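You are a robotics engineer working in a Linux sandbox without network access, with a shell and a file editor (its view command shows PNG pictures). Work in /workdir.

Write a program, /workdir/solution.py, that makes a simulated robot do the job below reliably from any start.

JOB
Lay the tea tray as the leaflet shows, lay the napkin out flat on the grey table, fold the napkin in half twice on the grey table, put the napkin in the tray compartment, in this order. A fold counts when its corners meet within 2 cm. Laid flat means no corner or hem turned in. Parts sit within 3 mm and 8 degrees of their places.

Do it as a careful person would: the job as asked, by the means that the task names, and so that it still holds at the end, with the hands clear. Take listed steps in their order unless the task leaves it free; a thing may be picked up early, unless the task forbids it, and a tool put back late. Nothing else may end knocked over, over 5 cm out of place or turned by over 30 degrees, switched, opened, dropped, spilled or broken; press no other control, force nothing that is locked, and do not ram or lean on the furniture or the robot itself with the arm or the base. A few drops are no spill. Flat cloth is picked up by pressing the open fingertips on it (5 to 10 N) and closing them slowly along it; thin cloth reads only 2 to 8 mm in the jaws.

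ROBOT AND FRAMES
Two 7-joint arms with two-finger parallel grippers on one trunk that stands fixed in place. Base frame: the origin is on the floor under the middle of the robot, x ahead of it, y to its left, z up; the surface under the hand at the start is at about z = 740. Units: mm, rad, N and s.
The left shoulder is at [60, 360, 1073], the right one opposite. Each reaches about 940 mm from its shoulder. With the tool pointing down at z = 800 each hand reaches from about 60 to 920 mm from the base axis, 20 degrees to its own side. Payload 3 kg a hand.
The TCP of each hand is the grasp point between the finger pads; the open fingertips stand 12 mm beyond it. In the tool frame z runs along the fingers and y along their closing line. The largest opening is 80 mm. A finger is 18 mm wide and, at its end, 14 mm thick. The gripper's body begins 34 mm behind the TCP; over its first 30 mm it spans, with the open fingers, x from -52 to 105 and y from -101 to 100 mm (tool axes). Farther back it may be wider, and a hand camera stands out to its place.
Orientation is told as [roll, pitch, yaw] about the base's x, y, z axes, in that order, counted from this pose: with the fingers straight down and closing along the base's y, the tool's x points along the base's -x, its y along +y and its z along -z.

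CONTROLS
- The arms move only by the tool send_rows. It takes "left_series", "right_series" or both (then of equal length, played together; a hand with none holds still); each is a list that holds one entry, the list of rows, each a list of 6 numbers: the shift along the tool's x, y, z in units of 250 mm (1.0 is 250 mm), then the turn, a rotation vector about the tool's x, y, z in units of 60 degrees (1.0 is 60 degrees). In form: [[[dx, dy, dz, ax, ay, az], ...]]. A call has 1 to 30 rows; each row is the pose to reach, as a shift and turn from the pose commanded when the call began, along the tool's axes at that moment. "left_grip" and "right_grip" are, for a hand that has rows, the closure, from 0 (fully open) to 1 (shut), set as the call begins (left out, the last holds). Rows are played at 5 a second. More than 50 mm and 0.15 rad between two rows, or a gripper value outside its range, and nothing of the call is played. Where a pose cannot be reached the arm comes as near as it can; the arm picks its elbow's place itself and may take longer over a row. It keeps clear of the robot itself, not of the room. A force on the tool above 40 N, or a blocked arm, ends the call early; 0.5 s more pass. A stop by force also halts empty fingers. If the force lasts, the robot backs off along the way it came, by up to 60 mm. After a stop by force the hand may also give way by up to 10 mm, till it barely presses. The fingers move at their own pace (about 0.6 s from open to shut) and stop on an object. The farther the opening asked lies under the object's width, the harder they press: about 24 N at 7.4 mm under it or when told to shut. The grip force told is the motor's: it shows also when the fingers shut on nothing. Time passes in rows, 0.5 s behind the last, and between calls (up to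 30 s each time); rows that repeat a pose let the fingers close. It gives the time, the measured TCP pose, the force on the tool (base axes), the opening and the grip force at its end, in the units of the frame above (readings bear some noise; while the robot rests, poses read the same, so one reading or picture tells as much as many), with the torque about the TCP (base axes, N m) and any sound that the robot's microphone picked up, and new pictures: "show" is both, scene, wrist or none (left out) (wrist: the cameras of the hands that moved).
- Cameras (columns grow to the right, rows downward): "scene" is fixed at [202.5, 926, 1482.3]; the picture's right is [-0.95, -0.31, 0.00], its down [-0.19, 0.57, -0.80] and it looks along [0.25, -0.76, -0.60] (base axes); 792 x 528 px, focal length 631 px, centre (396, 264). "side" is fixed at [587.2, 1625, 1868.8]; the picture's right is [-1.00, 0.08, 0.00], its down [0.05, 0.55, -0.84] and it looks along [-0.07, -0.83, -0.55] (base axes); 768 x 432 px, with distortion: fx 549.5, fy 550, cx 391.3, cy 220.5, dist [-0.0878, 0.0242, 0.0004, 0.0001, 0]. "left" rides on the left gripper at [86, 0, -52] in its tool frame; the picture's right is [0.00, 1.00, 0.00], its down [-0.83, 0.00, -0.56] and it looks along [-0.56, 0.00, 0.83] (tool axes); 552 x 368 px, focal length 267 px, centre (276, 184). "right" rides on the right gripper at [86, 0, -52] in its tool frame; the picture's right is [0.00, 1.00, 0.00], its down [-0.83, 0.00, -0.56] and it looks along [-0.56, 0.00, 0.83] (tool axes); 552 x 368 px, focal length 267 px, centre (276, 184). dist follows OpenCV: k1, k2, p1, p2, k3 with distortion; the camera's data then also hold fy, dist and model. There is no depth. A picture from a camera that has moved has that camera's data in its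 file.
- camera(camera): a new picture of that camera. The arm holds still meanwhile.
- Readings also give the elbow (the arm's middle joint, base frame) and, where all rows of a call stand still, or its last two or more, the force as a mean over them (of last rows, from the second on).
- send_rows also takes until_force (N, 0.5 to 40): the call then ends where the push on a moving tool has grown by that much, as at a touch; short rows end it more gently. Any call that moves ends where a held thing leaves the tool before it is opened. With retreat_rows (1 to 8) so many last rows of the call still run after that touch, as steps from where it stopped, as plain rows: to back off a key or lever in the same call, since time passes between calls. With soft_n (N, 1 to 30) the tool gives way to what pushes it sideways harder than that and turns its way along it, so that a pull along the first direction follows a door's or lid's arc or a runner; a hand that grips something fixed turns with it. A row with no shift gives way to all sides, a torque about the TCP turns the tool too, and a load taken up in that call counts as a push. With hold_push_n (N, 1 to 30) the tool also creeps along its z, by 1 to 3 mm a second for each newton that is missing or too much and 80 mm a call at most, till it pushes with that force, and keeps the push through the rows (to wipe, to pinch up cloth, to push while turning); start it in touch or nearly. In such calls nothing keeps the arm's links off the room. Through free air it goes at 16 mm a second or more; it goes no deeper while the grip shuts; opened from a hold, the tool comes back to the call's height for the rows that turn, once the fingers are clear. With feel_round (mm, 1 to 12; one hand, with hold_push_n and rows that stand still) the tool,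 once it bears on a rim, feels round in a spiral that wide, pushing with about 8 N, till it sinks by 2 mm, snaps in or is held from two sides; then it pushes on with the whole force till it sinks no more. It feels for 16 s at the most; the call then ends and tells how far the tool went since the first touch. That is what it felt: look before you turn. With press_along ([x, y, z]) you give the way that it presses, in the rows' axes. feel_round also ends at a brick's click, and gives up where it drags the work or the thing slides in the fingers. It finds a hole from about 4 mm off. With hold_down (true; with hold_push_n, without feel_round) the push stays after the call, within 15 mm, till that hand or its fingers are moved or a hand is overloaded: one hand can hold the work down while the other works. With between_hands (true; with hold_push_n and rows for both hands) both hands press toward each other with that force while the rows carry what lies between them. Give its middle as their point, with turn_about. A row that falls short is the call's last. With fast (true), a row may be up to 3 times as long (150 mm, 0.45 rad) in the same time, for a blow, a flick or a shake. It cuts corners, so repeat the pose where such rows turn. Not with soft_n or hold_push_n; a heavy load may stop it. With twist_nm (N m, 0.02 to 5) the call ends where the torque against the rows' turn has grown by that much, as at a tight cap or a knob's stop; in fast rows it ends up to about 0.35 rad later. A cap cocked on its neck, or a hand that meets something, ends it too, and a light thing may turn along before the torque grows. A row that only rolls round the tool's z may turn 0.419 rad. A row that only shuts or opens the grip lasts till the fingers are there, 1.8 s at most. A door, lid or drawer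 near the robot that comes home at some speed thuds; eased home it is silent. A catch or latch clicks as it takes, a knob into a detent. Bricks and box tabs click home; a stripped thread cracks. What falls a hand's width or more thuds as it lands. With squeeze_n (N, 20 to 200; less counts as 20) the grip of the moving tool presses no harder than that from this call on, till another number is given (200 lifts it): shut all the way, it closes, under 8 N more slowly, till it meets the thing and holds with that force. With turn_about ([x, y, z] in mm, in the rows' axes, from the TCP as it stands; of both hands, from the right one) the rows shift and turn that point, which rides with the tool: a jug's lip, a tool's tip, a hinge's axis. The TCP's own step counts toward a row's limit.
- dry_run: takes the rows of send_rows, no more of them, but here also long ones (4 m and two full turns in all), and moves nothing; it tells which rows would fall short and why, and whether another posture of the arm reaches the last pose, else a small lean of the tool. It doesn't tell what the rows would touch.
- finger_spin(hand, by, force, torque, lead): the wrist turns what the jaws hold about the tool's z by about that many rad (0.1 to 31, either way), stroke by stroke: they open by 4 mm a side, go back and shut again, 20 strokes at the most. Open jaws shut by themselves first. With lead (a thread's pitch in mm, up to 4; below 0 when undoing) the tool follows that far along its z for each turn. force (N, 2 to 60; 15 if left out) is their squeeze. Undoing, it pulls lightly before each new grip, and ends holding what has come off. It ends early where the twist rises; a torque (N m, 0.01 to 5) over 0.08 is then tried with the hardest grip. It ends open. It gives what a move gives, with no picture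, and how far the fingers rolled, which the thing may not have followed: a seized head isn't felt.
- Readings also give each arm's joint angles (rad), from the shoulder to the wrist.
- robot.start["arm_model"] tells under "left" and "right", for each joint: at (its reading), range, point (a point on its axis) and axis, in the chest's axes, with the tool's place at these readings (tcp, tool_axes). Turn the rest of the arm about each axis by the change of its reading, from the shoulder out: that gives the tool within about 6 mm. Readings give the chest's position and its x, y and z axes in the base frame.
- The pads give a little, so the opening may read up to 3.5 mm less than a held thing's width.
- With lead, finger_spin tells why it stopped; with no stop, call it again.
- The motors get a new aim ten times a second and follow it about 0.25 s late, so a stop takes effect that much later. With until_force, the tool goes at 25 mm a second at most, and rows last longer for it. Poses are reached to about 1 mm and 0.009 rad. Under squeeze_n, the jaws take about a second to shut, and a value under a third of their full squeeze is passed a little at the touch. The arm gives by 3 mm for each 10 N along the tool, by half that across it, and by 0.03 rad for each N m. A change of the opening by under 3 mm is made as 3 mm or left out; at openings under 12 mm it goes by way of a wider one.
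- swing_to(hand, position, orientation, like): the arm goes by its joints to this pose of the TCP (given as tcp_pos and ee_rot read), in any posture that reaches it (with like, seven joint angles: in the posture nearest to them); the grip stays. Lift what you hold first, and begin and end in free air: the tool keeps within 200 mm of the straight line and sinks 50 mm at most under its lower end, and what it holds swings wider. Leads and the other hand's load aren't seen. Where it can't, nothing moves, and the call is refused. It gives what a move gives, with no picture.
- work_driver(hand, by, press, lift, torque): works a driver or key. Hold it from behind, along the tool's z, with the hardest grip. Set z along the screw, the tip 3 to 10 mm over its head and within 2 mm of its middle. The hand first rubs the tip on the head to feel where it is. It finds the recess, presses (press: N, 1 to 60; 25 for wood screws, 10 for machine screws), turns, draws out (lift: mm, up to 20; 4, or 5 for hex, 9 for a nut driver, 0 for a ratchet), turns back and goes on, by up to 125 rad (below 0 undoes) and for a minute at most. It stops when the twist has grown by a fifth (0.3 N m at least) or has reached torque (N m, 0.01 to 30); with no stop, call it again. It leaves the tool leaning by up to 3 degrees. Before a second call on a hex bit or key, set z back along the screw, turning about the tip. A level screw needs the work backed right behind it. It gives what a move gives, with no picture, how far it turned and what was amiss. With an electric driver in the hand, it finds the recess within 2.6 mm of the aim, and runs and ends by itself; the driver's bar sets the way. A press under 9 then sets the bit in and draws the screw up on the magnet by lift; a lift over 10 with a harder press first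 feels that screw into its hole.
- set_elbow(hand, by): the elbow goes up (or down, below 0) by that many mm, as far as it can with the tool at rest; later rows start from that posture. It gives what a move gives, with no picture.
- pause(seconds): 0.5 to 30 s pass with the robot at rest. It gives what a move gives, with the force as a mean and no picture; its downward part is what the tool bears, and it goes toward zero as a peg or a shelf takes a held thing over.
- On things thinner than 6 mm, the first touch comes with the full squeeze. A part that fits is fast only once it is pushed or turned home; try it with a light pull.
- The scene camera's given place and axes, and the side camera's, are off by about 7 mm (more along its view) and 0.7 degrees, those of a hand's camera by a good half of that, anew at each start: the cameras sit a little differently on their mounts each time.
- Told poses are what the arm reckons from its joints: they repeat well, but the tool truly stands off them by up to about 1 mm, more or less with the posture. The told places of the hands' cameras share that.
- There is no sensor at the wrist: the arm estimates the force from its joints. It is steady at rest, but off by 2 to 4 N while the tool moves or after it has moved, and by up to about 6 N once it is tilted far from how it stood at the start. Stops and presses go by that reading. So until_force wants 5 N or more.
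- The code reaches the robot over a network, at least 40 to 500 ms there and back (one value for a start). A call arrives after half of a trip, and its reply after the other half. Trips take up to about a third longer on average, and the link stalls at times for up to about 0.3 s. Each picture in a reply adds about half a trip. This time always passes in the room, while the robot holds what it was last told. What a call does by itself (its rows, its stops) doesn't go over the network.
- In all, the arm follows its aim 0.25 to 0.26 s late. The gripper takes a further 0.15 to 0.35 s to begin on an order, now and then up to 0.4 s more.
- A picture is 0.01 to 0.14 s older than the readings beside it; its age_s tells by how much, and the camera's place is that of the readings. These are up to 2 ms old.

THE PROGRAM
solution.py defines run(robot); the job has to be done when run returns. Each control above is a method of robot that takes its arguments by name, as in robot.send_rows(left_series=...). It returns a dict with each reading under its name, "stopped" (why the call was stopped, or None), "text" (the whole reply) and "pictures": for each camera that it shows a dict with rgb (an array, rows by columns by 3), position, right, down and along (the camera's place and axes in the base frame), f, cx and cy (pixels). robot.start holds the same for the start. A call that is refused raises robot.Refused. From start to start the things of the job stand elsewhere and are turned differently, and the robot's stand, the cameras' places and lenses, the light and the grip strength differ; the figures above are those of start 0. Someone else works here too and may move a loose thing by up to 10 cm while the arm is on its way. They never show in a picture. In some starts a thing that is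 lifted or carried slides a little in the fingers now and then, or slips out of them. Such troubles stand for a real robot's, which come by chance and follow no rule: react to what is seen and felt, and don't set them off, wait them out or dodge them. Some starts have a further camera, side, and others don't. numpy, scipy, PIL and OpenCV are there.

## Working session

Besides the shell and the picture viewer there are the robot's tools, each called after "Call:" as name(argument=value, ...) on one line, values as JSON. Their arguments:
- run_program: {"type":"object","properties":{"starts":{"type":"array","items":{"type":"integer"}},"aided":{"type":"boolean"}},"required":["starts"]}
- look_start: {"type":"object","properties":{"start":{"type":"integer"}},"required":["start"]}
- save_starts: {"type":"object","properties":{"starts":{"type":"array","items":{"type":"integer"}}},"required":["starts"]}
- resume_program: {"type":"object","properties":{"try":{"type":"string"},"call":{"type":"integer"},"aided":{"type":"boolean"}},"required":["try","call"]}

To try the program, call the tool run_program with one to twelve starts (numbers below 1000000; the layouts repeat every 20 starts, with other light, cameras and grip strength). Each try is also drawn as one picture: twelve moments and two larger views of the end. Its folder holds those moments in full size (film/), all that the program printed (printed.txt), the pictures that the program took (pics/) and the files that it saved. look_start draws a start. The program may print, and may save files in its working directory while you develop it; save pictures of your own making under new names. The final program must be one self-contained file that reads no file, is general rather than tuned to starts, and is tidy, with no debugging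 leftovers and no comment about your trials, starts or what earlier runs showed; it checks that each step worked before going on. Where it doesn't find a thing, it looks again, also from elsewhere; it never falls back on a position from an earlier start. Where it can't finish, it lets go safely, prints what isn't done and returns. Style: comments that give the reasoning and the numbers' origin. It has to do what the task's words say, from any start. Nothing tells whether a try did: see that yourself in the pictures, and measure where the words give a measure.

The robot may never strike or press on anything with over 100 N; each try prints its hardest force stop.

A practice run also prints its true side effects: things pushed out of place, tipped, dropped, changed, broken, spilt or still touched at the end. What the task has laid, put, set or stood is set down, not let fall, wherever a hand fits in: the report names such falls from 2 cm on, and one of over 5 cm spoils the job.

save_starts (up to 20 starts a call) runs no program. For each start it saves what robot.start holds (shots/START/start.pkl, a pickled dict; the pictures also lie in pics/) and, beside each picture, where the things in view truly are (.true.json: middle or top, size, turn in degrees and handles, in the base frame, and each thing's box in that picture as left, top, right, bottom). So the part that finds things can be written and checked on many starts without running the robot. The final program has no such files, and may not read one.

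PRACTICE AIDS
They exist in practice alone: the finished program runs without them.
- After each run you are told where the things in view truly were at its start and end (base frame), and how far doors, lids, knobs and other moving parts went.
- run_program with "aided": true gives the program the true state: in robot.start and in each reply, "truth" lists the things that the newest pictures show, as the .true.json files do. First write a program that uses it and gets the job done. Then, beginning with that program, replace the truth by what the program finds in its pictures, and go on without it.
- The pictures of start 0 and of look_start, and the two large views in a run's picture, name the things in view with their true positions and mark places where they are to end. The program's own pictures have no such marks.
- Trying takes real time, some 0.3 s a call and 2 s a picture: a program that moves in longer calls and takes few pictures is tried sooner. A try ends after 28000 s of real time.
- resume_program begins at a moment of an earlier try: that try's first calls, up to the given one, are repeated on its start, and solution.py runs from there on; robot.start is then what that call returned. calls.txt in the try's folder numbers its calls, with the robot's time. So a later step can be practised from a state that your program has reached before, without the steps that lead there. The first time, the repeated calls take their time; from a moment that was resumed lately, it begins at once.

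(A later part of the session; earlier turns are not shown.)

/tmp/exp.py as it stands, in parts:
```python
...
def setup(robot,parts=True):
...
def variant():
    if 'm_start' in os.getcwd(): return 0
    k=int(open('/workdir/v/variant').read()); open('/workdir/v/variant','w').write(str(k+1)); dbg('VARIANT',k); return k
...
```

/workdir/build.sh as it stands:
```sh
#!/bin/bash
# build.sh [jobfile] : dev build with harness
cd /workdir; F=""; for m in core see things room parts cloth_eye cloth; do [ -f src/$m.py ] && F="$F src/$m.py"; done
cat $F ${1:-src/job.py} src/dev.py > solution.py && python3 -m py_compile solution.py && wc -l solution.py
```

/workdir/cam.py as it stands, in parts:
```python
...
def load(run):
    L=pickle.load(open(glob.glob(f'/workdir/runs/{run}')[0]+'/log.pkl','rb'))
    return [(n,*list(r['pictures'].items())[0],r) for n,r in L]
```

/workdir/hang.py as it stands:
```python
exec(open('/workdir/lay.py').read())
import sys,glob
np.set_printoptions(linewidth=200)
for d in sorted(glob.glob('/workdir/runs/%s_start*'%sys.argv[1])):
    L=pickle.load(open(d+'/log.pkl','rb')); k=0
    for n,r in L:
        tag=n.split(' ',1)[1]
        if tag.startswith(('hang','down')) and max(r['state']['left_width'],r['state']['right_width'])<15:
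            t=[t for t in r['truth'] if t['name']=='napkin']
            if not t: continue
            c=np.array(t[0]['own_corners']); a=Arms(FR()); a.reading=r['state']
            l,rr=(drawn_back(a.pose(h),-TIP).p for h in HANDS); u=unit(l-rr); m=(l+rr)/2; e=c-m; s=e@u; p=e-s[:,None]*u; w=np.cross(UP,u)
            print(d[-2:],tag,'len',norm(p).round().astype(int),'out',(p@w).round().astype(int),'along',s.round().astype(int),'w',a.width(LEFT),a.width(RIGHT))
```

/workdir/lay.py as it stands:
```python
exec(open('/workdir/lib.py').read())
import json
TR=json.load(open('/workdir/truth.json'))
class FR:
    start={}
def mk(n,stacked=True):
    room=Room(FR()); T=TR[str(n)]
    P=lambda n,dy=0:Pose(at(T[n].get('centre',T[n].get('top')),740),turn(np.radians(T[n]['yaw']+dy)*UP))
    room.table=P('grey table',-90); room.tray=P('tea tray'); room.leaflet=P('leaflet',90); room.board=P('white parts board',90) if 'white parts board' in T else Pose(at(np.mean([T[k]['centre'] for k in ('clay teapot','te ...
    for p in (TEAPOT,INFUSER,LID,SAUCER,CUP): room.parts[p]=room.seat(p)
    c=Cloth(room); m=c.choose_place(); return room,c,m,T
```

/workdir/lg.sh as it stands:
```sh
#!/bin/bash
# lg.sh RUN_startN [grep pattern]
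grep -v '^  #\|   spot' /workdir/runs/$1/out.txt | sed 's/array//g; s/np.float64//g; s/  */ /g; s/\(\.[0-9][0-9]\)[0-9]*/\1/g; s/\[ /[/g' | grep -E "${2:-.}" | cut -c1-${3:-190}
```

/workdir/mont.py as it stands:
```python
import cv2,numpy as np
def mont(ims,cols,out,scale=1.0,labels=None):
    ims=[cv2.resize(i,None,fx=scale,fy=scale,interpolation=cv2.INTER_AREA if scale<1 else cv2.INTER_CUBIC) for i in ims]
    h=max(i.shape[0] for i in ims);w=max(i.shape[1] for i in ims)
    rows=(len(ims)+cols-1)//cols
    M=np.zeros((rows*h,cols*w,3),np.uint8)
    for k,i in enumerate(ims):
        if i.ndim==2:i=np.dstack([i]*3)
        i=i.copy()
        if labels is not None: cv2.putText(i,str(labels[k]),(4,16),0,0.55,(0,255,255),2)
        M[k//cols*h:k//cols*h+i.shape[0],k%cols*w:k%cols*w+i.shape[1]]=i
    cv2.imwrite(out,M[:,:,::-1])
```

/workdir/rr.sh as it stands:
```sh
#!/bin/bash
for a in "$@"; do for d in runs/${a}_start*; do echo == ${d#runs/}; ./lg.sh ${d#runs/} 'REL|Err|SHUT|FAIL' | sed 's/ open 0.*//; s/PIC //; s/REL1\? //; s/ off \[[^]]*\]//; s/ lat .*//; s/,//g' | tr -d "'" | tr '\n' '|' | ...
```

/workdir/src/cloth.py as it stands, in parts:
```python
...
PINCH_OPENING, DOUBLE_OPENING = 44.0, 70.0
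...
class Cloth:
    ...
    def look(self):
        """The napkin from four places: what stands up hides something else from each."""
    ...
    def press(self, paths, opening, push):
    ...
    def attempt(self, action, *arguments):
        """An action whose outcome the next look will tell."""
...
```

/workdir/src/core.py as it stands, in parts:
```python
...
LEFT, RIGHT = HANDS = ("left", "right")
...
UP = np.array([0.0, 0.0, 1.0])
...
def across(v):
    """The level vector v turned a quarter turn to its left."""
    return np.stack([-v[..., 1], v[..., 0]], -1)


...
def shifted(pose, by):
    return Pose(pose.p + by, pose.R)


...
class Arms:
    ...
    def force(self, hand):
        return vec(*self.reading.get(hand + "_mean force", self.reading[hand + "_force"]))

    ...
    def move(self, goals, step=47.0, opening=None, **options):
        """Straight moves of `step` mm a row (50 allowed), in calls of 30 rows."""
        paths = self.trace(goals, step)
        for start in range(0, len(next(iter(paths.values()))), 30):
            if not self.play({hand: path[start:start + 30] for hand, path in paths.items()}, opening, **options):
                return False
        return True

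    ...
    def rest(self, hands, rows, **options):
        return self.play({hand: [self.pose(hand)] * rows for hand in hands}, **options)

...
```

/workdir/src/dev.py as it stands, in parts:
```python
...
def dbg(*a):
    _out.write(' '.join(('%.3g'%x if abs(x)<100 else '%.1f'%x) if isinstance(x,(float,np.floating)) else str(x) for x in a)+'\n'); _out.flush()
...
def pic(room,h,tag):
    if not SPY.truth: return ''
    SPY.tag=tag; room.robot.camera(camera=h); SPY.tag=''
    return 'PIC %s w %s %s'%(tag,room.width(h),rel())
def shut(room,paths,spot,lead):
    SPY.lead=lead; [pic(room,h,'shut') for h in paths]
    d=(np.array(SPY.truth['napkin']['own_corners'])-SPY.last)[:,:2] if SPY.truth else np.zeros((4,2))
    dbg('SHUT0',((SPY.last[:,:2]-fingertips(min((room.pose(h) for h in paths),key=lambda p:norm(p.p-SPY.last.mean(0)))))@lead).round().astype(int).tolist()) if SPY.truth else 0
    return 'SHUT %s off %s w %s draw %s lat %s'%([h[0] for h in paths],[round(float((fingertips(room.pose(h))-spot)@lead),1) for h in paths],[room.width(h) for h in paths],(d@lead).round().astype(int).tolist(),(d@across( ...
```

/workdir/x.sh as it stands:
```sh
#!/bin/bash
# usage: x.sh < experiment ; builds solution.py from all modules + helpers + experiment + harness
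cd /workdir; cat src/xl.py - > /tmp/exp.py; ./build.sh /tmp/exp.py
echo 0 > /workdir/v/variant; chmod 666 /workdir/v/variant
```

```bash
cd /workdir; cat src/room.py
```

```text
# ---------------------------------------------------------------- the room


def eye_pose(target, distance, yaw=0.0, tilt=0.0):
    """The tool's pose at which its camera looks at `target`, `tilt` ahead of straight down."""
    R = attitude(yaw, (CAMERA_PITCH - tilt) * heading(yaw))
    return Pose(target - distance * (R @ CAMERA.R)[:, 2] - R @ CAMERA.p, R)


# Between them these two views cover the table's front half. A hand with nothing to do waits here.
LOOKOUT = {LEFT: eye_pose(vec(510, 420, TABLE), 440), RIGHT: eye_pose(vec(510, -290, TABLE), 440)}
HANDS_APART = 230.0  # two half widths of a hand, and some air


def hand_boxes(opening):
    """Fingers, palm, camera and wrist as boxes: least and greatest x, half width in y, and z of the front face."""
    finger = opening / 2
    return vec([-9, 9, finger + 14.5, TIP], [-11, 11, finger + 21, -6], [-11, 11, finger + 27, -14], [-20, 20, 101, -34],
               [-32, 32, 102, -42], [-52, 0, 18, -43], [0, 115, 20, -46], [-55, 55, 55, -100])


def clearance(pose, opening, points, radii=0.0, enough=50):
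    """The least distance from the hand to these points or balls, up to `enough`; below zero they are in its way."""
    near = norm(points - drawn_back(pose, 130).p) - radii < 180 + enough
    x, y, z = local(pose, points[near]).T
    x_low, x_high, half, front = hand_boxes(opening).T[..., None]
    back = np.where(front > -100, -115, -280)
    beyond = np.stack([np.maximum(x_low - x, x - x_high), abs(y) - half, np.maximum(z - front, back - z)], -1)
    distances = norm(np.maximum(beyond, 0)) + np.minimum(beyond.max(-1), 0)
    return np.min(distances - np.broadcast_to(radii, near.shape)[near], initial=enough)


def hand_corners(pose, opening):
    return apply(pose, np.vstack([box((low, high), (-half, half), [z]) for low, high, half, z in hand_boxes(opening)]))


def arm_balls(hand, pose):
    """Centres and radii of balls that fill the arm from the hand up to the elbow. The forearm bulges inward."""
    (wrist, slope), top = wrist_of(hand, pose), drawn_back(pose, WRIST_BACK).p
    inward = SIDE[hand] * np.cross(pose.R[:, 2], unit(top - wrist))
    upward = np.sin(slope) * UP - np.cos(slope) * unit(at(wrist - SHOULDER[hand], 0))
    balls = [(drawn_back(pose, back).p, 52) for back in (110, 155, 200, 245)]
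    balls += [(wrist + up * upward + aside * inward, radius) for up, aside, radius in
              ((0, 0, 56), (0, 75, 52), (70, 85, 42), (140, 80, 40), (210, 40, 58), (290, 0, 62), (393, 0, 100))]
    return map(np.array, zip(*balls))


def arm_gap(poses, opening):
    """The least distance between the two arms, with the hands at these poses."""
    balls = {hand: tuple(arm_balls(hand, poses[hand])) for hand in HANDS}
    (left, left_radii), (right, right_radii) = balls.values()
    gaps = [np.min(norm(left[:, None] - right) - left_radii[:, None] - right_radii)]
    shell = np.vstack([box(np.linspace(low, high, 4), np.linspace(-half, half, 7), (z, z - 40))
                       for low, high, half, z in hand_boxes(opening)])
    for hand in HANDS:
        gaps.append(clearance(poses[OTHER[hand]], opening, apply(poses[hand], shell), enough=100))
        gaps.append(clearance(poses[OTHER[hand]], opening, *balls[hand], enough=100))
    return min(gaps)


def above(hand, point, height, yaw):
    """The pose that points at `point` from `height`, as nearly straight down as the arm's reach allows."""
    outward = unit((point - SHOULDER[hand])[:2])
    poses = [drawn_back(Pose(point, attitude(yaw, lean * outward)), height) for lean in np.linspace(-0.6, 0.6, 13)]
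    return max(poses, key=lambda pose: min(comfort(hand, pose), 0.4) - 0.2 * norm(lean_of(-pose.R[:, 2])))


class Room(Arms):
    """Keeps track of where things are, and moves the hands clear of them."""

    def __init__(self, robot):
        super().__init__(robot)
        self.chart = Chart(vec(550, 0), vec(400, 850), 3.0)  # all that the arms reach
        self.mount, self.parts, self.seated = {}, {}, set()
        self.table = self.leaflet = self.board = self.tray = None
        self.napkin = np.zeros((0, 3))
        self.false_leads = []  # places where the part now wanted seemed to be, but from close by was not

    # ------------------------------------------------------------ looking

    def look(self, hand):
        picture = self.robot.camera(camera=hand)["pictures"][hand]
        if hand not in self.mount:
            self.mount[hand] = rough_mount(picture)
        view = View(picture, self.mount[hand]).hide_fingers(self.width(hand))
        if self.leaflet:  # its pictures of the things must not pass for the things
            view.hide(self.leaflet_points())
        return view

    def look_round(self, hand, point, height, turns=(-0.8, 0.8)):
        """Pictures of a place from above it; turning the wrist takes the camera round it."""
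        yaws = bearing(point - SHOULDER[hand]) - SIDE[hand] * 0.3 + vec(*turns)
        now = yaw_and_lean(hand, self.pose(hand))[0]
        views = []
        for yaw in yaws if abs(yaws[0] - now) < abs(yaws[-1] - now) else yaws[::-1]:
            self.go(hand, above(hand, point, height, yaw), opening=80)
            views.append(self.look(hand))
        return views

    def survey(self):
        """Finds the table and what is on it, and the hand cameras' true mounts."""
        views = []
        for poses in ({hand: eye_pose(vec(690, 50 + 230 * SIDE[hand], TABLE), 490, tilt=0.45) for hand in HANDS}, LOOKOUT):
            self.move({hand: [pose, pose] for hand, pose in poses.items()}, opening=80)
            views += [self.look(hand) for hand in HANDS]
        chart, slopes = self.chart, self.chart.slopes(views, TABLE)
        self.table = chart.best_pose(lambda R: chart.outline(slopes, TABLE_HALF, R), range(-4, 5))
        self.find_tray(views)
        slopes *= self.bare_table(views)[..., None]

        def leaflet_foot(R):
            # Of all the lines on the leaflet, only its foot has plain table in front of it.
            rise, foot = chart.rising(slopes, R[:, 0]), vec(-LEAFLET_HALF[0], 0, 0)
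            return (chart.around(rise, (grid((0, LEAFLET_HALF[1]), 3) + foot) @ R.T)
                    - chart.around(rise, (grid((6, LEAFLET_HALF[1]), 3) + foot - vec(16, 0, 0)) @ R.T))
        self.leaflet = chart.best_pose(leaflet_foot, range(-20, 21))
        self.find_board(views)
        for hand, name, model in ((LEFT, "board", board_edges), (RIGHT, "tray", tray_edges)):
            own = views[HANDS.index(hand)::2] + self.look_round(hand, getattr(self, name).p, 270, (-1.3, 0, 1.3))
            self.mount[hand], pose = fine_mount([view.picture for view in own], self.mount[hand], getattr(self, name), model)
            setattr(self, name, pose)
            self.go(hand, LOOKOUT[hand])
            dbg("MOUNT", hand, self.mount[hand] * [1, 1, 1, 57, 57, 57], off(name, pose))
        dbg("ROOM", off("table", self.table), off("leaflet", self.leaflet))

    def on_table(self, points, margin=15):
        return outside(self.table, TABLE_HALF, points) < -margin

    def bare_table(self, views):
        """The chart's cells that are on the table and clear of the tray and the napkin."""
        return (self.on_table(self.chart.points) & (outside(self.tray, TRAY_HALF, self.chart.points) > 20)
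                & ~grown(self.chart.share(views, "yellow", TABLE) > 0, 3))

    def find_tray(self, views):
        chart = self.chart
        wood = chart.share(views, "wood", TABLE + 16) * self.on_table(chart.points, 10)
        rough = chart.best_pose(lambda R: chart.around(wood, grid(TRAY_HALF, chart.cell) @ R.T), range(0, 180, 3))
        poses = [fit(views, nudged(rough, vec(0, 0, 0, 0, 0, way)), tray_edges, LEVEL, (12, 7, 4, 2)) for way in (0, np.pi)]
        # The outline is the same either way round; the rings tell which it is.
        self.tray = max(poses, key=lambda pose: sum(
            scan([view], pose, lambda *seen: tray_edges(*seen)[-4:], grid((9, 9), 1.5), 2.5)[0] for view in views))
        if chart.read(wood, apply(self.tray, grid(TRAY_HALF, 10))).mean() < 0.35:
            raise Failed("the tea tray is not to be seen")

    def find_board(self, views):
        chart = self.chart
        allowed = self.bare_table(views) & (outside(self.leaflet, LEAFLET_HALF + vec(0, 60), chart.points) > 20)
        slopes = chart.slopes(views, TABLE + BOARD_TOP) * allowed[..., None]
        rough = chart.best_pose(lambda R: chart.outline(slopes, BOARD_HALF, R), range(-90, 90, 3))
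        self.board = fit(views, rough, board_edges, LEVEL, (6, 3))

    def overview(self):
        """Looks from both lookouts, and searches anew for whatever is not where it was."""
        for hand in HANDS:
            self.go(hand, LOOKOUT[hand], opening=80)
        views = [self.look(hand) for hand in HANDS]
        riding = {part: compose(inverse(self.tray), self.parts[part]) for part in self.seated}
        self.tray = fit(views, self.tray, tray_edges, LEVEL, (5, 2))
        dbg("TRAY", agreement(views[1:], self.tray, tray_edges)[0], off("tray", self.tray))
        if agreement(views[1:], self.tray, tray_edges)[0] < 0.45:
            self.find_tray(views)
        self.parts.update({part: compose(self.tray, pose) for part, pose in riding.items()})
        self.find_napkin(views)
        self.find_parts(views)

    def find_napkin(self, views):
        """Points that the napkin may fill: those that every view shows yellow. Crumpled, it is about 60 mm high."""
        on_table = self.on_table(self.chart.points, 0)
        self.napkin = np.vstack([
            at(self.chart.points[::3, ::3][grown(on_table & (self.chart.share(views, "yellow", z) > 0.9), -2)[::3, ::3]], z)
            for z in TABLE + vec(5, 25, 45, 60)])

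    def worth_a_look(self, points):
        return np.all([self.on_table(points)] + [norm(points - place[:2]) > 35 for place in self.false_leads], 0)

    def find_parts(self, views):
        """Confirms the parts that are still in their places, then searches what is left of the pictures for the others."""
        lost = []
        for part in (TEAPOT, CUP, LID, SAUCER, INFUSER):  # the most distinct first
            pose = self.parts.get(part)
            near = [view for view in views if pose and view.shows(apply(pose, part.points)).mean() > 0.6]
            if pose and (part in self.seated or not near or max(
                    likeness([view], fit([view], pose, part.edges, LEVEL, (4, 2)), part) for view in near) > 0.45):
                continue
            lost.append(part)
            self.parts.pop(part, None)
        for view, (part, pose) in itertools.product(views, self.parts.items()):
            part.hide(view, pose)
        for part in lost:
            score, pose = find_part(views, part, self.chart, self.worth_a_look(self.chart.points), self.ground)
            dbg("FOUND", part.name, score, off(part, pose))
            if score > 0.45:
                self.parts[part] = pose
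                for view in views:
                    part.hide(view, pose)

    # ------------------------------------------------------------ what is where

    def seat(self, part):
        """The part's place as the leaflet shows it. The teapot's handle (its x) points to the small ring."""
        support, offset = SEATS[part]
        return compose(self.tray if support is None else self.parts[support], Pose(offset, np.eye(3)))

    def sits(self, part, mm, degrees):
        """Whether the part is within these limits of its seat."""
        error = compose(inverse(self.seat(part)), self.parts[part])
        shift, twist = apply(error, part.middle) - part.middle, abs(bearing(error.R[:, 0])) * (part is TEAPOT)
        return max(norm(shift[:2]), abs(shift[2])) < mm and max(tilt_of(error), twist) < np.radians(degrees)

    def ground(self, points):
        return (TABLE + BOARD_TOP * (outside(self.board, BOARD_HALF, points) < 0)
                + TRAY_FLOOR * (outside(self.tray, TRAY_HALF, points) < 0))

    def leaflet_points(self):
        face = grid(LEAFLET_HALF + vec(0, 15), 16)
        return apply(self.leaflet, at(face, np.minimum(1.55 * (face[:, 0] + LEAFLET_HALF[0]), LEAFLET_TOP)))  # it leans back 33 degrees

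    def obstacles(self, *but):
        """Points of the wall at the table's right end and of all that stands on the table, but for the things named."""
        rims = [np.linspace(*ends, 70) for half in (TRAY_HALF, TRAY_HALF - TRAY_WALL) for _, _, ends in sides(half)]
        rims.append(grid((TRAY_HALF[0], TRAY_WALL / 2), 5) + vec(0, DIVIDER_Y, 0))
        wall = box(np.arange(-345, 345, 25), [-TABLE_HALF[1]], np.arange(0, 700, 25))
        return np.vstack([apply(self.tray, at(np.vstack(rims), TRAY_RIM)), apply(self.table, wall), self.leaflet_points(),
                          *([] if "napkin" in but else [self.napkin]),
                          *(apply(pose, part.points) for part, pose in self.parts.items() if part not in but)])

    # ------------------------------------------------------------ moving

    def route(self, hand, goal, load):
        """Waypoints to `goal`: the straight line, or else the least rise and detour that keep clear and within reach.

        load: points of what the hand holds, in the tool frame.
        """
        start, obstacles, routes = self.pose(hand), self.obstacles(), []
        nearest = cKDTree(obstacles)

        def room_at(pose):
            room = min(clearance(pose, 80, obstacles), arm_gap({hand: pose, OTHER[hand]: self.pose(OTHER[hand])}, 80) / 2)
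            if load is not None:
                room = min(room, nearest.query(apply(pose, load[::5]), distance_upper_bound=50)[0].min())
            return min(room / 15, 1 + 3 * comfort(hand, pose), 1)

        enough = min(room_at(start), room_at(goal)) - 0.1
        for rise, outward in itertools.product((None, 0, 40, 80, 130), (0, 70)):
            level = max(start.p[2], goal.p[2]) + (rise or 0)
            ends = [start, goal] if rise is None else [Pose(at(pose.p, level), pose.R) for pose in (start, goal)]
            middle = between(hand, *ends, [0.5])[0]
            points = [ends[0], shifted(middle, outward * unit(at(middle.p - SHOULDER[hand], 0))), ends[1], goal]
            room = min(room_at(pose) for a, b in zip([start] + points, points)
                       for pose in between(hand, a, b, np.linspace(0, 1, rows_needed(hand, a, b, 25) + 1)[1:]))
            if room >= enough:
                return points
            routes.append((room, points))
        dbg("NO CLEAR ROUTE", enough, [r[0] for r in routes])
        return best_of(routes)

    def go(self, hand, goal, load=None, opening=None):
        """Through free air to `goal`."""
        def raised(pose):
            return Pose(at(pose.p, max(pose.p[2], TABLE + 150)), pose.R)  # above the lidded teapot

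        # Straight lines wind the arm up little by little, till its elbow is at the wall or a joint at its
        # limit. So long ways with an empty hand go by the joints, and end in the plain posture.
        far = load is None and (norm((goal.p - self.pose(hand).p)[:2]) > 120 or norm(goal.p - self.pose(hand).p) > 170)
        for by_joints, outward in ((far, 0), (True, 0), (True, 120)):
            if by_joints:
                # Close under its shoulder the arm can jam at the ends of its wrist joints; outward it comes free.
                start = shifted(raised(self.pose(hand)), outward * unit(at(self.pose(hand).p - SHOULDER[hand], 0)))
                if norm(start.p - self.pose(hand).p) > 5:
                    self.move({hand: start}, opening=opening)
                self.swing(hand, raised(goal))
            if rows_needed(hand, self.pose(hand), goal, 3) == 1 and (opening or 0) < self.width(hand) + 3:
                return
            if self.move({hand: self.route(hand, goal, load)}, step=47 if load is None else 35, opening=opening):
                return
            if "left the tool" in (self.reading["stopped"] or ""):
                raise Failed("it slipped out of the fingers")
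        raise Failed(f"the {hand} hand does not get to its goal")
```

```bash
cd /workdir
cat > /tmp/e8.py <<'E'
def run(robot):
    global DOUBLE_OPENING
    room,c=setup(robot,True); G,H=[(26,5),(26,5),(0,0),(0,0)][variant()]
    def pinch(paths,opening,push):
        def down():
            room.move({h:shifted(p[0],-1*UP) for h,p in paths.items()},step=2)
            for _ in range(3):
                room.rest(paths,3,hold_push_n=push)
                if all(room.force(h)[2]>push-2.5 for h in paths): break
        up=lambda H:room.move({h:[shifted(p[0],z*UP) for z in (-2,-1,0,1,H,H)] for h,p in paths.items()})
        c.press(paths,44,push)
        room.rest(paths,2,opening=15,hold_push_n=push); up(6); dbg(shut(room,paths,oc,L[0]))
        room.rest(paths,3,opening=48); down()
        room.rest(paths,2,opening=G,hold_push_n=push)
        if G:
            dbg(shut(room,paths,oc,L[0])); up(H); room.rest(paths,4,opening=0)
    c.pinch=pinch
    sheet=c.look(); oc=SPY.last[:,:2].mean(0); ml=sheet.mirror_line; L=[0]
    def mirror(side,spare):
        l=ml(side,spare); L[0]=n=across(l[1]-l[0]); return l+n*((oc-l[0])@n)
    sheet.mirror_line=mirror
    c.attempt(c.fold,sheet,2); dbg(pic(room,LEFT,'end'),pic(room,RIGHT,'end')[:0])
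E
./x.sh < /tmp/e8.py
```

```text
2019 solution.py
```

Call:
resume_program(try="063_start24", call=138, aided=true)

```text
start 24: the program ran to its end; ended at 345 s after 41 calls; force stops 0; side effects: none; picture: runs/074_start24/film.png
truly, at the start (base frame, mm): tea tray middle [487.0, -267.0, 752.0], turned -155.0 degrees; clay teapot middle [574.0, 445.0, 779.0], turned -70.0 degrees; tea infuser middle [434.0, 510.0, 773.0], turned -89.0 degrees; teapot lid middle [435.0, 426.0, 763.0], turned -89.0 degrees; cup saucer middle [319.0, 388.0, 756.0], turned 29.0 degrees; tea cup middle [351.0, 514.0, 769.0], turned -89.0 degrees; napkin middle [508.0, 66.0, 761.0], its own corners [[414.0, 42.0, 741.0], [453.0, 141.0, 741.0], [524.0, 125.0, 743.0], [541.0, -47.0, 741.0]], 28% lying open; grey table top [585.0, 58.0, 740.0], turned 90.0 degrees; tray compartment top [464.0, -217.0, 748.0], turned -155.0 degrees; leaflet middle [809.0, 93.0, 873.0], turned -90.0 degrees
truly, at the end (base frame, mm): tea tray middle [487.0, -267.0, 752.0], turned -155.0 degrees; clay teapot middle [574.0, 445.0, 779.0], turned -70.0 degrees; tea infuser middle [434.0, 510.0, 773.0], turned -89.0 degrees; teapot lid middle [435.0, 426.0, 763.0], turned -89.0 degrees; cup saucer middle [319.0, 388.0, 756.0], turned 29.0 degrees; tea cup middle [351.0, 514.0, 769.0], turned -89.0 degrees; napkin middle [553.0, 136.0, 744.0], its own corners [[507.0, 36.0, 745.0], [508.0, 42.0, 741.0], [539.0, 59.0, 741.0], [524.0, 31.0, 747.0]], 27% lying open; grey table top [585.0, 58.0, 740.0], turned 90.0 degrees; tray compartment top [464.0, -217.0, 748.0], turned -155.0 degrees; leaflet middle [833.0, 96.0, 873.0], turned -94.0 degrees; white parts board middle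 [449.0, 469.0, 744.0], turned -89.0 degrees
```

Call:
resume_program(try="064_start13", call=149, aided=true)

```text
start 13: the program ran to its end; ended at 364 s after 43 calls; force stops 0; side effects: none; picture: runs/075_start13/film.png
truly, at the start (base frame, mm): tea tray middle [512.0, -479.0, 752.0], turned 5.0 degrees; clay teapot middle [593.0, 273.0, 776.0], turned 35.0 degrees; tea infuser middle [342.0, 188.0, 773.0], turned 162.0 degrees; teapot lid middle [436.0, 341.0, 761.0], turned -153.0 degrees; cup saucer middle [319.0, 268.0, 756.0], turned -97.0 degrees; tea cup middle [321.0, 371.0, 763.0], turned -172.0 degrees; napkin middle [526.0, -53.0, 757.0], its own corners [[439.0, -66.0, 741.0], [486.0, 32.0, 741.0], [578.0, 22.0, 747.0], [536.0, -169.0, 741.0]], 26% lying open; grey table top [585.0, -92.0, 740.0], turned 90.0 degrees; tray compartment top [516.0, -534.0, 748.0], turned 5.0 degrees; leaflet middle [770.0, -33.0, 873.0], turned -93.0 degrees; white parts board middle [435.0, 242.0, 744.0], turned -95.0 degrees
truly, at the end (base frame, mm): tea tray middle [512.0, -479.0, 752.0], turned 5.0 degrees; clay teapot middle [593.0, 277.0, 776.0], turned 32.0 degrees; tea infuser middle [342.0, 190.0, 773.0], turned 164.0 degrees; teapot lid middle [433.0, 346.0, 761.0], turned -154.0 degrees; cup saucer middle [317.0, 269.0, 756.0], turned -96.0 degrees; tea cup middle [321.0, 371.0, 763.0], turned -172.0 degrees; napkin middle [497.0, -24.0, 743.0], its own corners [[457.0, -130.0, 746.0], [454.0, -122.0, 741.0], [474.0, -127.0, 741.0], [467.0, -127.0, 746.0]], 27% lying open; grey table top [585.0, -92.0, 740.0], turned 90.0 degrees; tray compartment top [516.0, -534.0, 748.0], turned 5.0 degrees; leaflet middle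 [784.0, -31.0, 873.0], turned -95.0 degrees; white parts board middle [434.0, 246.0, 744.0], turned -94.0 degrees
```

```bash
cd /workdir; ./rr.sh 074 075; python3 hang.py 074; python3 hang.py 075
```

```text
== 074_start24
SHUT0 [-161 162 165 -161]|SHUT [l r] w [14.3 14.3] draw [15 -15 -16 15]
SHUT0 [-164 159 162 -164]|SHUT [l r] w [26.2 25.8] draw [14 -8 -8 15]
SHUT0 [-161 162 165 -161]|SHUT [l r] w [8.2 3.1] draw [21 -18 -19 27]|hang w 7.8 back [7 -7 -11 11] side [-1 8 7 -14] max 34|down w 7.8 back [20 8 -33 5] side [-7 9 15 -17] max 57|iron w 29.9 back [14 11 -27 2] side [0 4 8 -12] max 42|end w 29.9 back [14 10 -25 1] side [0 5 7 -12] max 40|
== 075_start13
SHUT0 [-163 164 163 -161]|SHUT [l r] w [14.2 14.8] draw [14 -15 -17 15]
SHUT0 [-165 162 161 -163]|SHUT [l r] w [25.4 24.8] draw [12 -10 -11 13]
SHUT0 [-163 164 163 -161]|SHUT [l r] w [2.2 3.2] draw [16 -19 -21 17]|hang w 2.2 back [4 -8 -16 21] side [-3 8 -1 -4] max 37|down w 2.2 back [9 1 -16 6] side [-2 9 -4 -2] max 25|iron w 30.2 back [6 6 -9 -3] side [0 8 -5 -3] max 20|end w 30.2 back [7 6 -9 -3] side [0 8 -6 -2] max 21|
24 hang len [150 151 149 133] out [  0 -14 -18   4] along [-78 -69 -69 -90] w 7.8 3.1
24 down len [142 131  90 128] out [141 130  88 127] along [-83 -66 -61 -93] w 7.8 3.1
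13 hang len [152 151 147 146] out [  1 -11 -19  18] along [-80 -69 -78 -81] w 2.2 3.1
13 down len [149 140 124 145] out [148 139 123 144] along [-78 -66 -80 -77] w 2.2 3.2
```

```bash
cd /workdir
./lg.sh 063_start24 'REL1' | tail -2; ./lg.sh 064_start13 'REL1' | tail -2
cat > /tmp/e8.py <<'E'
def run(robot):
    global DOUBLE_OPENING,LANDING
    room,c=setup(robot,True); DOUBLE_OPENING,G,H,O=[(38,14,4,0),(38,14,4,0),(38,14,2,3),(38,14,2,-3)][variant()]
    LANDING=[(a/1.35,h) for a,h in [(-170,165),(-60,105),(50,50),(75,12)]]
    def pinch(paths,opening,push):
        up=lambda H:room.move({h:[shifted(p[0],z*UP) for z in (-2,-1,0,1,H,H)] for h,p in paths.items()})
        c.press(paths,opening,push)
        room.rest(paths,2,opening=G,hold_push_n=push)
        up(H); room.rest(paths,4,opening=0)
    c.pinch=pinch
    sheet=c.look(); oc=SPY.last[:,:2].mean(0); ml=sheet.mirror_line; L=[0]
    def mirror(side,spare):
        l=ml(side,spare); L[0]=n=across(l[1]-l[0]); return l+n*((oc-l[0])@n+O)
    sheet.mirror_line=mirror
    c.attempt(c.fold,sheet,2); dbg(pic(room,LEFT,'end'),pic(room,RIGHT,'end')[:0])
E
./x.sh < /tmp/e8.py
```

```text
PIC iron w 30.3 REL1 [5, 0] [7, -2]
REL1 [4, 0] [6, -3]
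PIC iron w 29.9 REL1 [2, -2] [6, 2]
REL1 [2, -2] [5, 1]
2012 solution.py
```

Call:
resume_program(try="063_start24", call=138, aided=true)

```text
start 24: the program ran to its end; ended at 332 s after 32 calls; force stops 0; side effects: none; picture: runs/076_start24/film.png
truly, at the start (base frame, mm): tea tray middle [487.0, -267.0, 752.0], turned -155.0 degrees; clay teapot middle [574.0, 445.0, 779.0], turned -70.0 degrees; tea infuser middle [434.0, 510.0, 773.0], turned -89.0 degrees; teapot lid middle [435.0, 426.0, 763.0], turned -89.0 degrees; cup saucer middle [319.0, 388.0, 756.0], turned 29.0 degrees; tea cup middle [351.0, 514.0, 769.0], turned -89.0 degrees; napkin middle [508.0, 66.0, 761.0], its own corners [[414.0, 42.0, 741.0], [453.0, 141.0, 741.0], [524.0, 125.0, 743.0], [541.0, -47.0, 741.0]], 28% lying open; grey table top [585.0, 58.0, 740.0], turned 90.0 degrees; tray compartment top [464.0, -217.0, 748.0], turned -155.0 degrees; leaflet middle [809.0, 93.0, 873.0], turned -90.0 degrees
truly, at the end (base frame, mm): tea tray middle [487.0, -267.0, 752.0], turned -155.0 degrees; clay teapot middle [574.0, 445.0, 779.0], turned -70.0 degrees; tea infuser middle [434.0, 510.0, 773.0], turned -89.0 degrees; teapot lid middle [435.0, 426.0, 763.0], turned -89.0 degrees; cup saucer middle [319.0, 388.0, 756.0], turned 29.0 degrees; tea cup middle [351.0, 514.0, 769.0], turned -89.0 degrees; napkin middle [512.0, 132.0, 744.0], its own corners [[426.0, 53.0, 741.0], [427.0, 84.0, 740.0], [504.0, 17.0, 741.0], [489.0, 21.0, 741.0]], 30% lying open; grey table top [585.0, 58.0, 740.0], turned 90.0 degrees; tray compartment top [464.0, -217.0, 748.0], turned -155.0 degrees; leaflet middle [809.0, 93.0, 873.0], turned -90.0 degrees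; white parts board middle [449.0, 469.0, 744.0], turned -89.0 degrees
```

Call:
resume_program(try="064_start13", call=149, aided=true)

```text
start 13: the program ran to its end; ended at 348 s after 33 calls; force stops 0; side effects: none; picture: runs/077_start13/film.png
truly, at the start (base frame, mm): tea tray middle [512.0, -479.0, 752.0], turned 5.0 degrees; clay teapot middle [593.0, 273.0, 776.0], turned 35.0 degrees; tea infuser middle [342.0, 188.0, 773.0], turned 162.0 degrees; teapot lid middle [436.0, 341.0, 761.0], turned -153.0 degrees; cup saucer middle [319.0, 268.0, 756.0], turned -97.0 degrees; tea cup middle [321.0, 371.0, 763.0], turned -172.0 degrees; napkin middle [526.0, -53.0, 757.0], its own corners [[439.0, -66.0, 741.0], [486.0, 32.0, 741.0], [578.0, 22.0, 747.0], [536.0, -169.0, 741.0]], 26% lying open; grey table top [585.0, -92.0, 740.0], turned 90.0 degrees; tray compartment top [516.0, -534.0, 748.0], turned 5.0 degrees; leaflet middle [770.0, -33.0, 873.0], turned -93.0 degrees; white parts board middle [435.0, 242.0, 744.0], turned -95.0 degrees
truly, at the end (base frame, mm): tea tray middle [512.0, -479.0, 752.0], turned 5.0 degrees; clay teapot middle [593.0, 277.0, 776.0], turned 32.0 degrees; tea infuser middle [342.0, 190.0, 773.0], turned 164.0 degrees; teapot lid middle [433.0, 346.0, 761.0], turned -154.0 degrees; cup saucer middle [317.0, 269.0, 756.0], turned -96.0 degrees; tea cup middle [321.0, 371.0, 763.0], turned -172.0 degrees; napkin middle [443.0, -31.0, 746.0], its own corners [[483.0, -13.0, 741.0], [548.0, 10.0, 741.0], [546.0, -80.0, 745.0], [536.0, -98.0, 741.0]], 30% lying open; grey table top [585.0, -92.0, 740.0], turned 90.0 degrees; tray compartment top [516.0, -534.0, 748.0], turned 5.0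 degrees; white parts board middle [434.0, 246.0, 744.0], turned -94.0 degrees; leaflet middle [770.0, -33.0, 873.0], turned -93.0 degrees
```

```bash
cd /workdir; ./rr.sh 076 077; python3 hang.py 076; python3 hang.py 077
```

```text
== 076_start24
SHUT0 [-161 162 165 -161]|SHUT [l r] w [2.4 3.1] draw [16 -18 -19 17]|hang w 2.4 back [22 -26 -16 20] side [13 31 -22 -22] max 73|down w 2.4 back [28 10 -28 -9] side [25 51 -43 -33] max 101|iron w 30.3 back [28 14 -27 -15] side [24 51 -42 -32] max 102|end w 30.3 back [28 14 -27 -15] side [24 51 -42 -32] max 102|
== 077_start13
SHUT0 [163 -164 -163 161]|SHUT [r l] w [1.8 2.2] draw [-16 13 18 -17]|hang w 1.8 back [-39 36 13 -10] side [-37 -27 32 32] max 88|down w 2.2 back [-27 41 4 -17] side [-51 -40 42 49] max 105|iron w 30.1 back [-25 44 -1 -18] side [-50 -40 39 51] max 110|end w 30.1 back [-25 44 -1 -18] side [-50 -39 39 50] max 109|
24 hang len [167 169 149 148] out [ 19 -29 -21  16] along [-43 -24 -77 -78] w 2.4 2.0
24 down len [186 168 131 149] out [185 167 130 148] along [-15  11 -82 -72] w 2.4 2.0
13 hang len [171 170 148 148] out [ 42 -33 -10  13] along [ -4 -13 -72 -72] w 2.2 1.8
13 down len [117 184 147 127] out [-115 -183 -147 -126] along [ 21  11 -71 -78] w 2.2 1.8
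```

```bash
cd /workdir; cat > tipz.py <<'E'
# tipz.py COLS HAND RUN_N:tag ... : zoom on the fingertips -> v/a.jpg
import sys,pickle
from mont import *
ims=[];lab=[]
for a in sys.argv[3:]:
    run,calls=a.split(':'); L=pickle.load(open('/workdir/runs/'+run.replace('_','_start')+'/log.pkl','rb'))
    for n,r in L:
        cam,p=list(r['pictures'].items())[0]
        if cam[0] in sys.argv[2] and n.split(' ',1)[1].startswith(tuple(calls.split(','))):
            im=p['rgb'][30:210,276-120:276+120]
            ims.append(cv2.resize(im,(480,360),interpolation=cv2.INTER_CUBIC));lab.append(f'{run} {cam[0]} {n} w{r["state"][cam+"_width"]}')
mont(ims,int(sys.argv[1]),'v/a.jpg',0.8,lab)
E
python3 tipz.py 4 r 069_13:shut,hang 070_13:shut,hang 071_13:shut 074_24:shut 067_13:shut 077_13:shut
```

```text
(no output)
```

View /workdir/v/a.jpg

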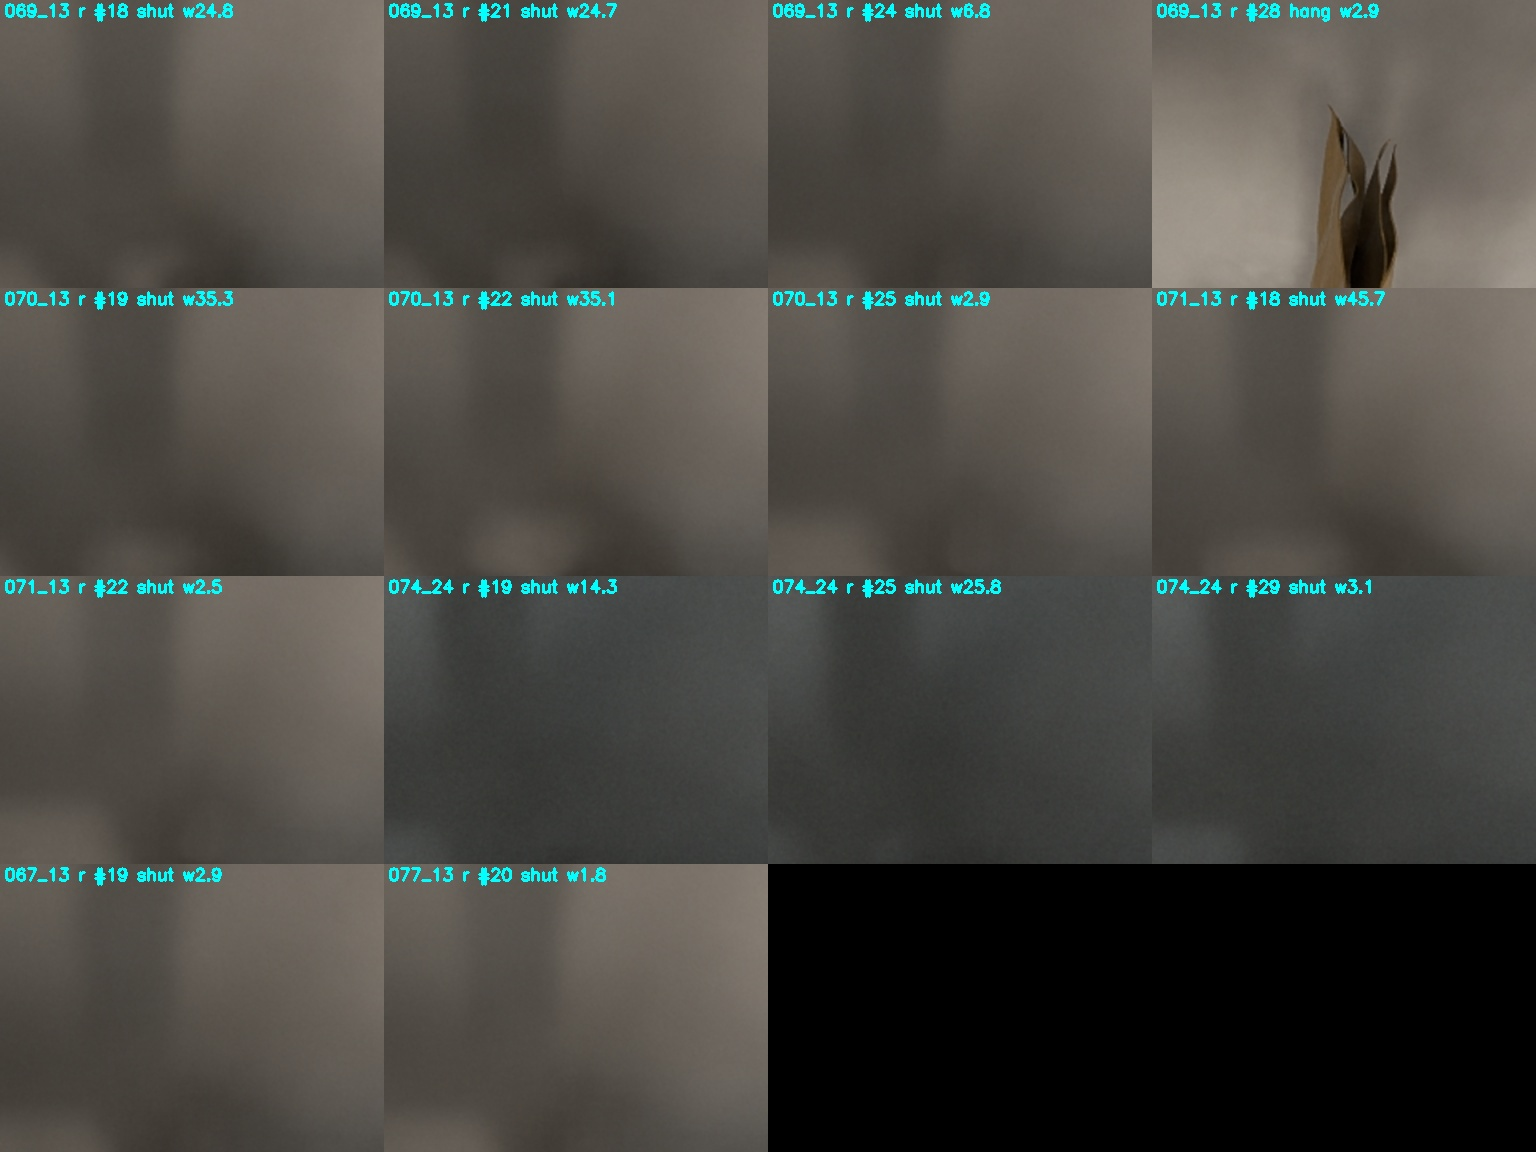

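```bash
cd /workdir; sed -i "s/im=p\['rgb'\]\[30:210,276-120:276+120\]/im=np.ascontiguousarray(p['rgb'][228:368,276-105:276+105][::-1,::-1]); im=np.clip(im*(230.\/np.percentile(im,99)),0,255).astype(np.uint8)/; s/(480,360)/(480,320)/" tipz.py
python3 tipz.py 4 r 069_13:shut,hang 070_13:shut 071_13:shut 067_13:shut 077_13:shut 075_13:shut
```

```text
(no output)
```

View /workdir/v/a.jpg

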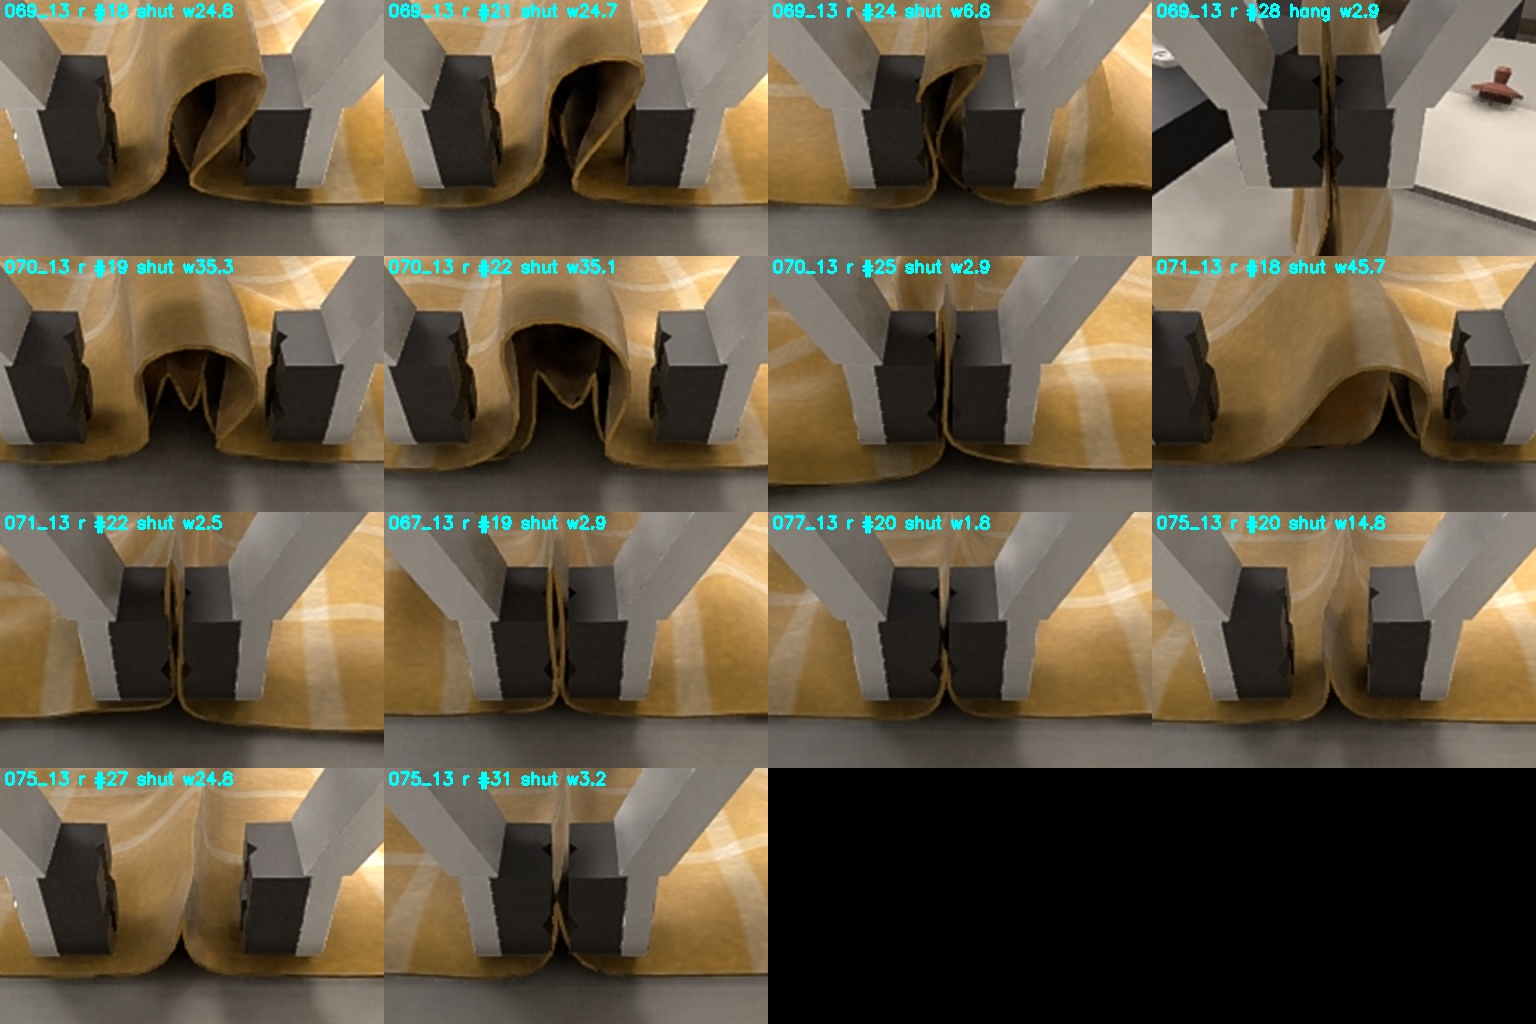

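```bash
cd /workdir; grep '^  #' runs/075_start13/out.txt | sed -n 13,31p | grep -v camera | cut -c1-230
```

```text
  #13 send_rows {'left_grip': 0.44999999999999996, 'right_grip': 0.44999999999999996}  L[421.3,21.1,759.5][-0.0,-0.28,-1.08] w43.6 F[-1.4,0.0,-0.9] R[488.9,-103.0,758.6][0.0,-0.13,2.06] w43.9 F[-0.4,2.1,1.3] t313.9   rt37 
  #14 send_rows   L[423.2,21.4,755.8][0.0,-0.28,-1.08] w43.6 F[-0.4,1.8,4.7] R[489.4,-102.6,754.9][0.0,-0.12,2.06] w43.9 F[0.1,1.6,5.6] t315.3   rt41 
  #15 send_rows {'hold_push_n': 15.0}  L[423.8,20.8,755.5][0.0,-0.28,-1.08] w43.6 F[-1.43,3.34,12.24] R[489.9,-102.1,754.8][0.0,-0.13,2.06] w44.1 F[-0.89,-0.75,14.35] t316.7   rt45 
  #16 send_rows {'hold_push_n': 15.0}  L[423.8,20.8,755.5][0.0,-0.28,-1.08] w43.6 F[-1.14,3.31,14.55] R[489.9,-102.1,754.8][0.0,-0.13,2.06] w44.1 F[-0.25,-0.96,15.04] t318.1   rt49 
  #17 send_rows {'left_grip': 0.8125, 'right_grip': 0.8125, 'hold_push_n': 15.0}  L[424.3,20.6,755.5][0.01,-0.29,-1.08] w14.6 F[-1.03,1.34,15.51] R[490.2,-101.6,754.8][-0.0,-0.12,2.06] w15.1 F[-1.74,0.61,14.97] t320.5   rt58 
  #18 send_rows   L[421.6,21.7,755.7][-0.0,-0.28,-1.08] w14.2 F[1.6,0.0,2.3] R[487.8,-102.9,754.9][0.0,-0.13,2.07] w14.8 F[0.6,0.9,3.3] t322.5   rt66 
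  #21 send_rows {'left_grip': 0.4, 'right_grip': 0.4}  L[420.4,21.3,755.5][-0.0,-0.27,-1.08] w48.1 F[0.31,0.72,2.4] R[487.3,-103.2,754.9][0.0,-0.13,2.07] w47.5 F[-0.02,-0.12,3.02] t325.4   rt76 
  #22 send_rows   L[422.6,22.0,755.6][0.0,-0.28,-1.08] w48.1 F[-0.9,0.5,2.1] R[488.8,-102.5,754.8][0.0,-0.13,2.06] w47.5 F[-0.8,-0.4,5.1] t326.4   rt79 
  #23 send_rows {'hold_push_n': 15.0}  L[423.8,20.6,755.6][0.0,-0.28,-1.08] w48.1 F[-1.51,2.55,11.66] R[489.4,-101.8,754.6][0.0,-0.13,2.06] w47.5 F[-2.01,-1.63,13.7] t327.9   rt84 
  #24 send_rows {'hold_push_n': 15.0}  L[423.8,20.6,755.6][0.0,-0.28,-1.08] w48.1 F[-0.29,2.47,14.39] R[489.4,-101.8,754.6][0.0,-0.13,2.06] w47.5 F[-2.08,-2.13,15.45] t329.3   rt88 
  #25 send_rows {'left_grip': 0.675, 'right_grip': 0.675, 'hold_push_n': 15.0}  L[423.9,20.3,755.6][0.0,-0.28,-1.08] w25.4 F[-1.67,0.71,14.96] R[489.5,-101.7,754.6][-0.0,-0.13,2.06] w24.8 F[-1.14,-1.39,15.31] t331.5   rt97 
  #28 send_rows   L[422.6,21.3,755.6][0.0,-0.28,-1.08] w25.4 F[-0.1,-0.2,4.3] R[487.8,-103.2,754.8][0.0,-0.13,2.07] w24.7 F[0.5,0.6,3.7] t334.3   rt108 
  #29 send_rows {'left_grip': 1.0, 'right_grip': 1.0}  L[421.7,20.7,755.7][-0.0,-0.28,-1.08] w2.2 F[-0.41,1.34,3.2] R[487.9,-103.2,754.8][0.0,-0.13,2.06] w3.2 F[-0.12,0.1,3.27] t340.7   rt127 
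```

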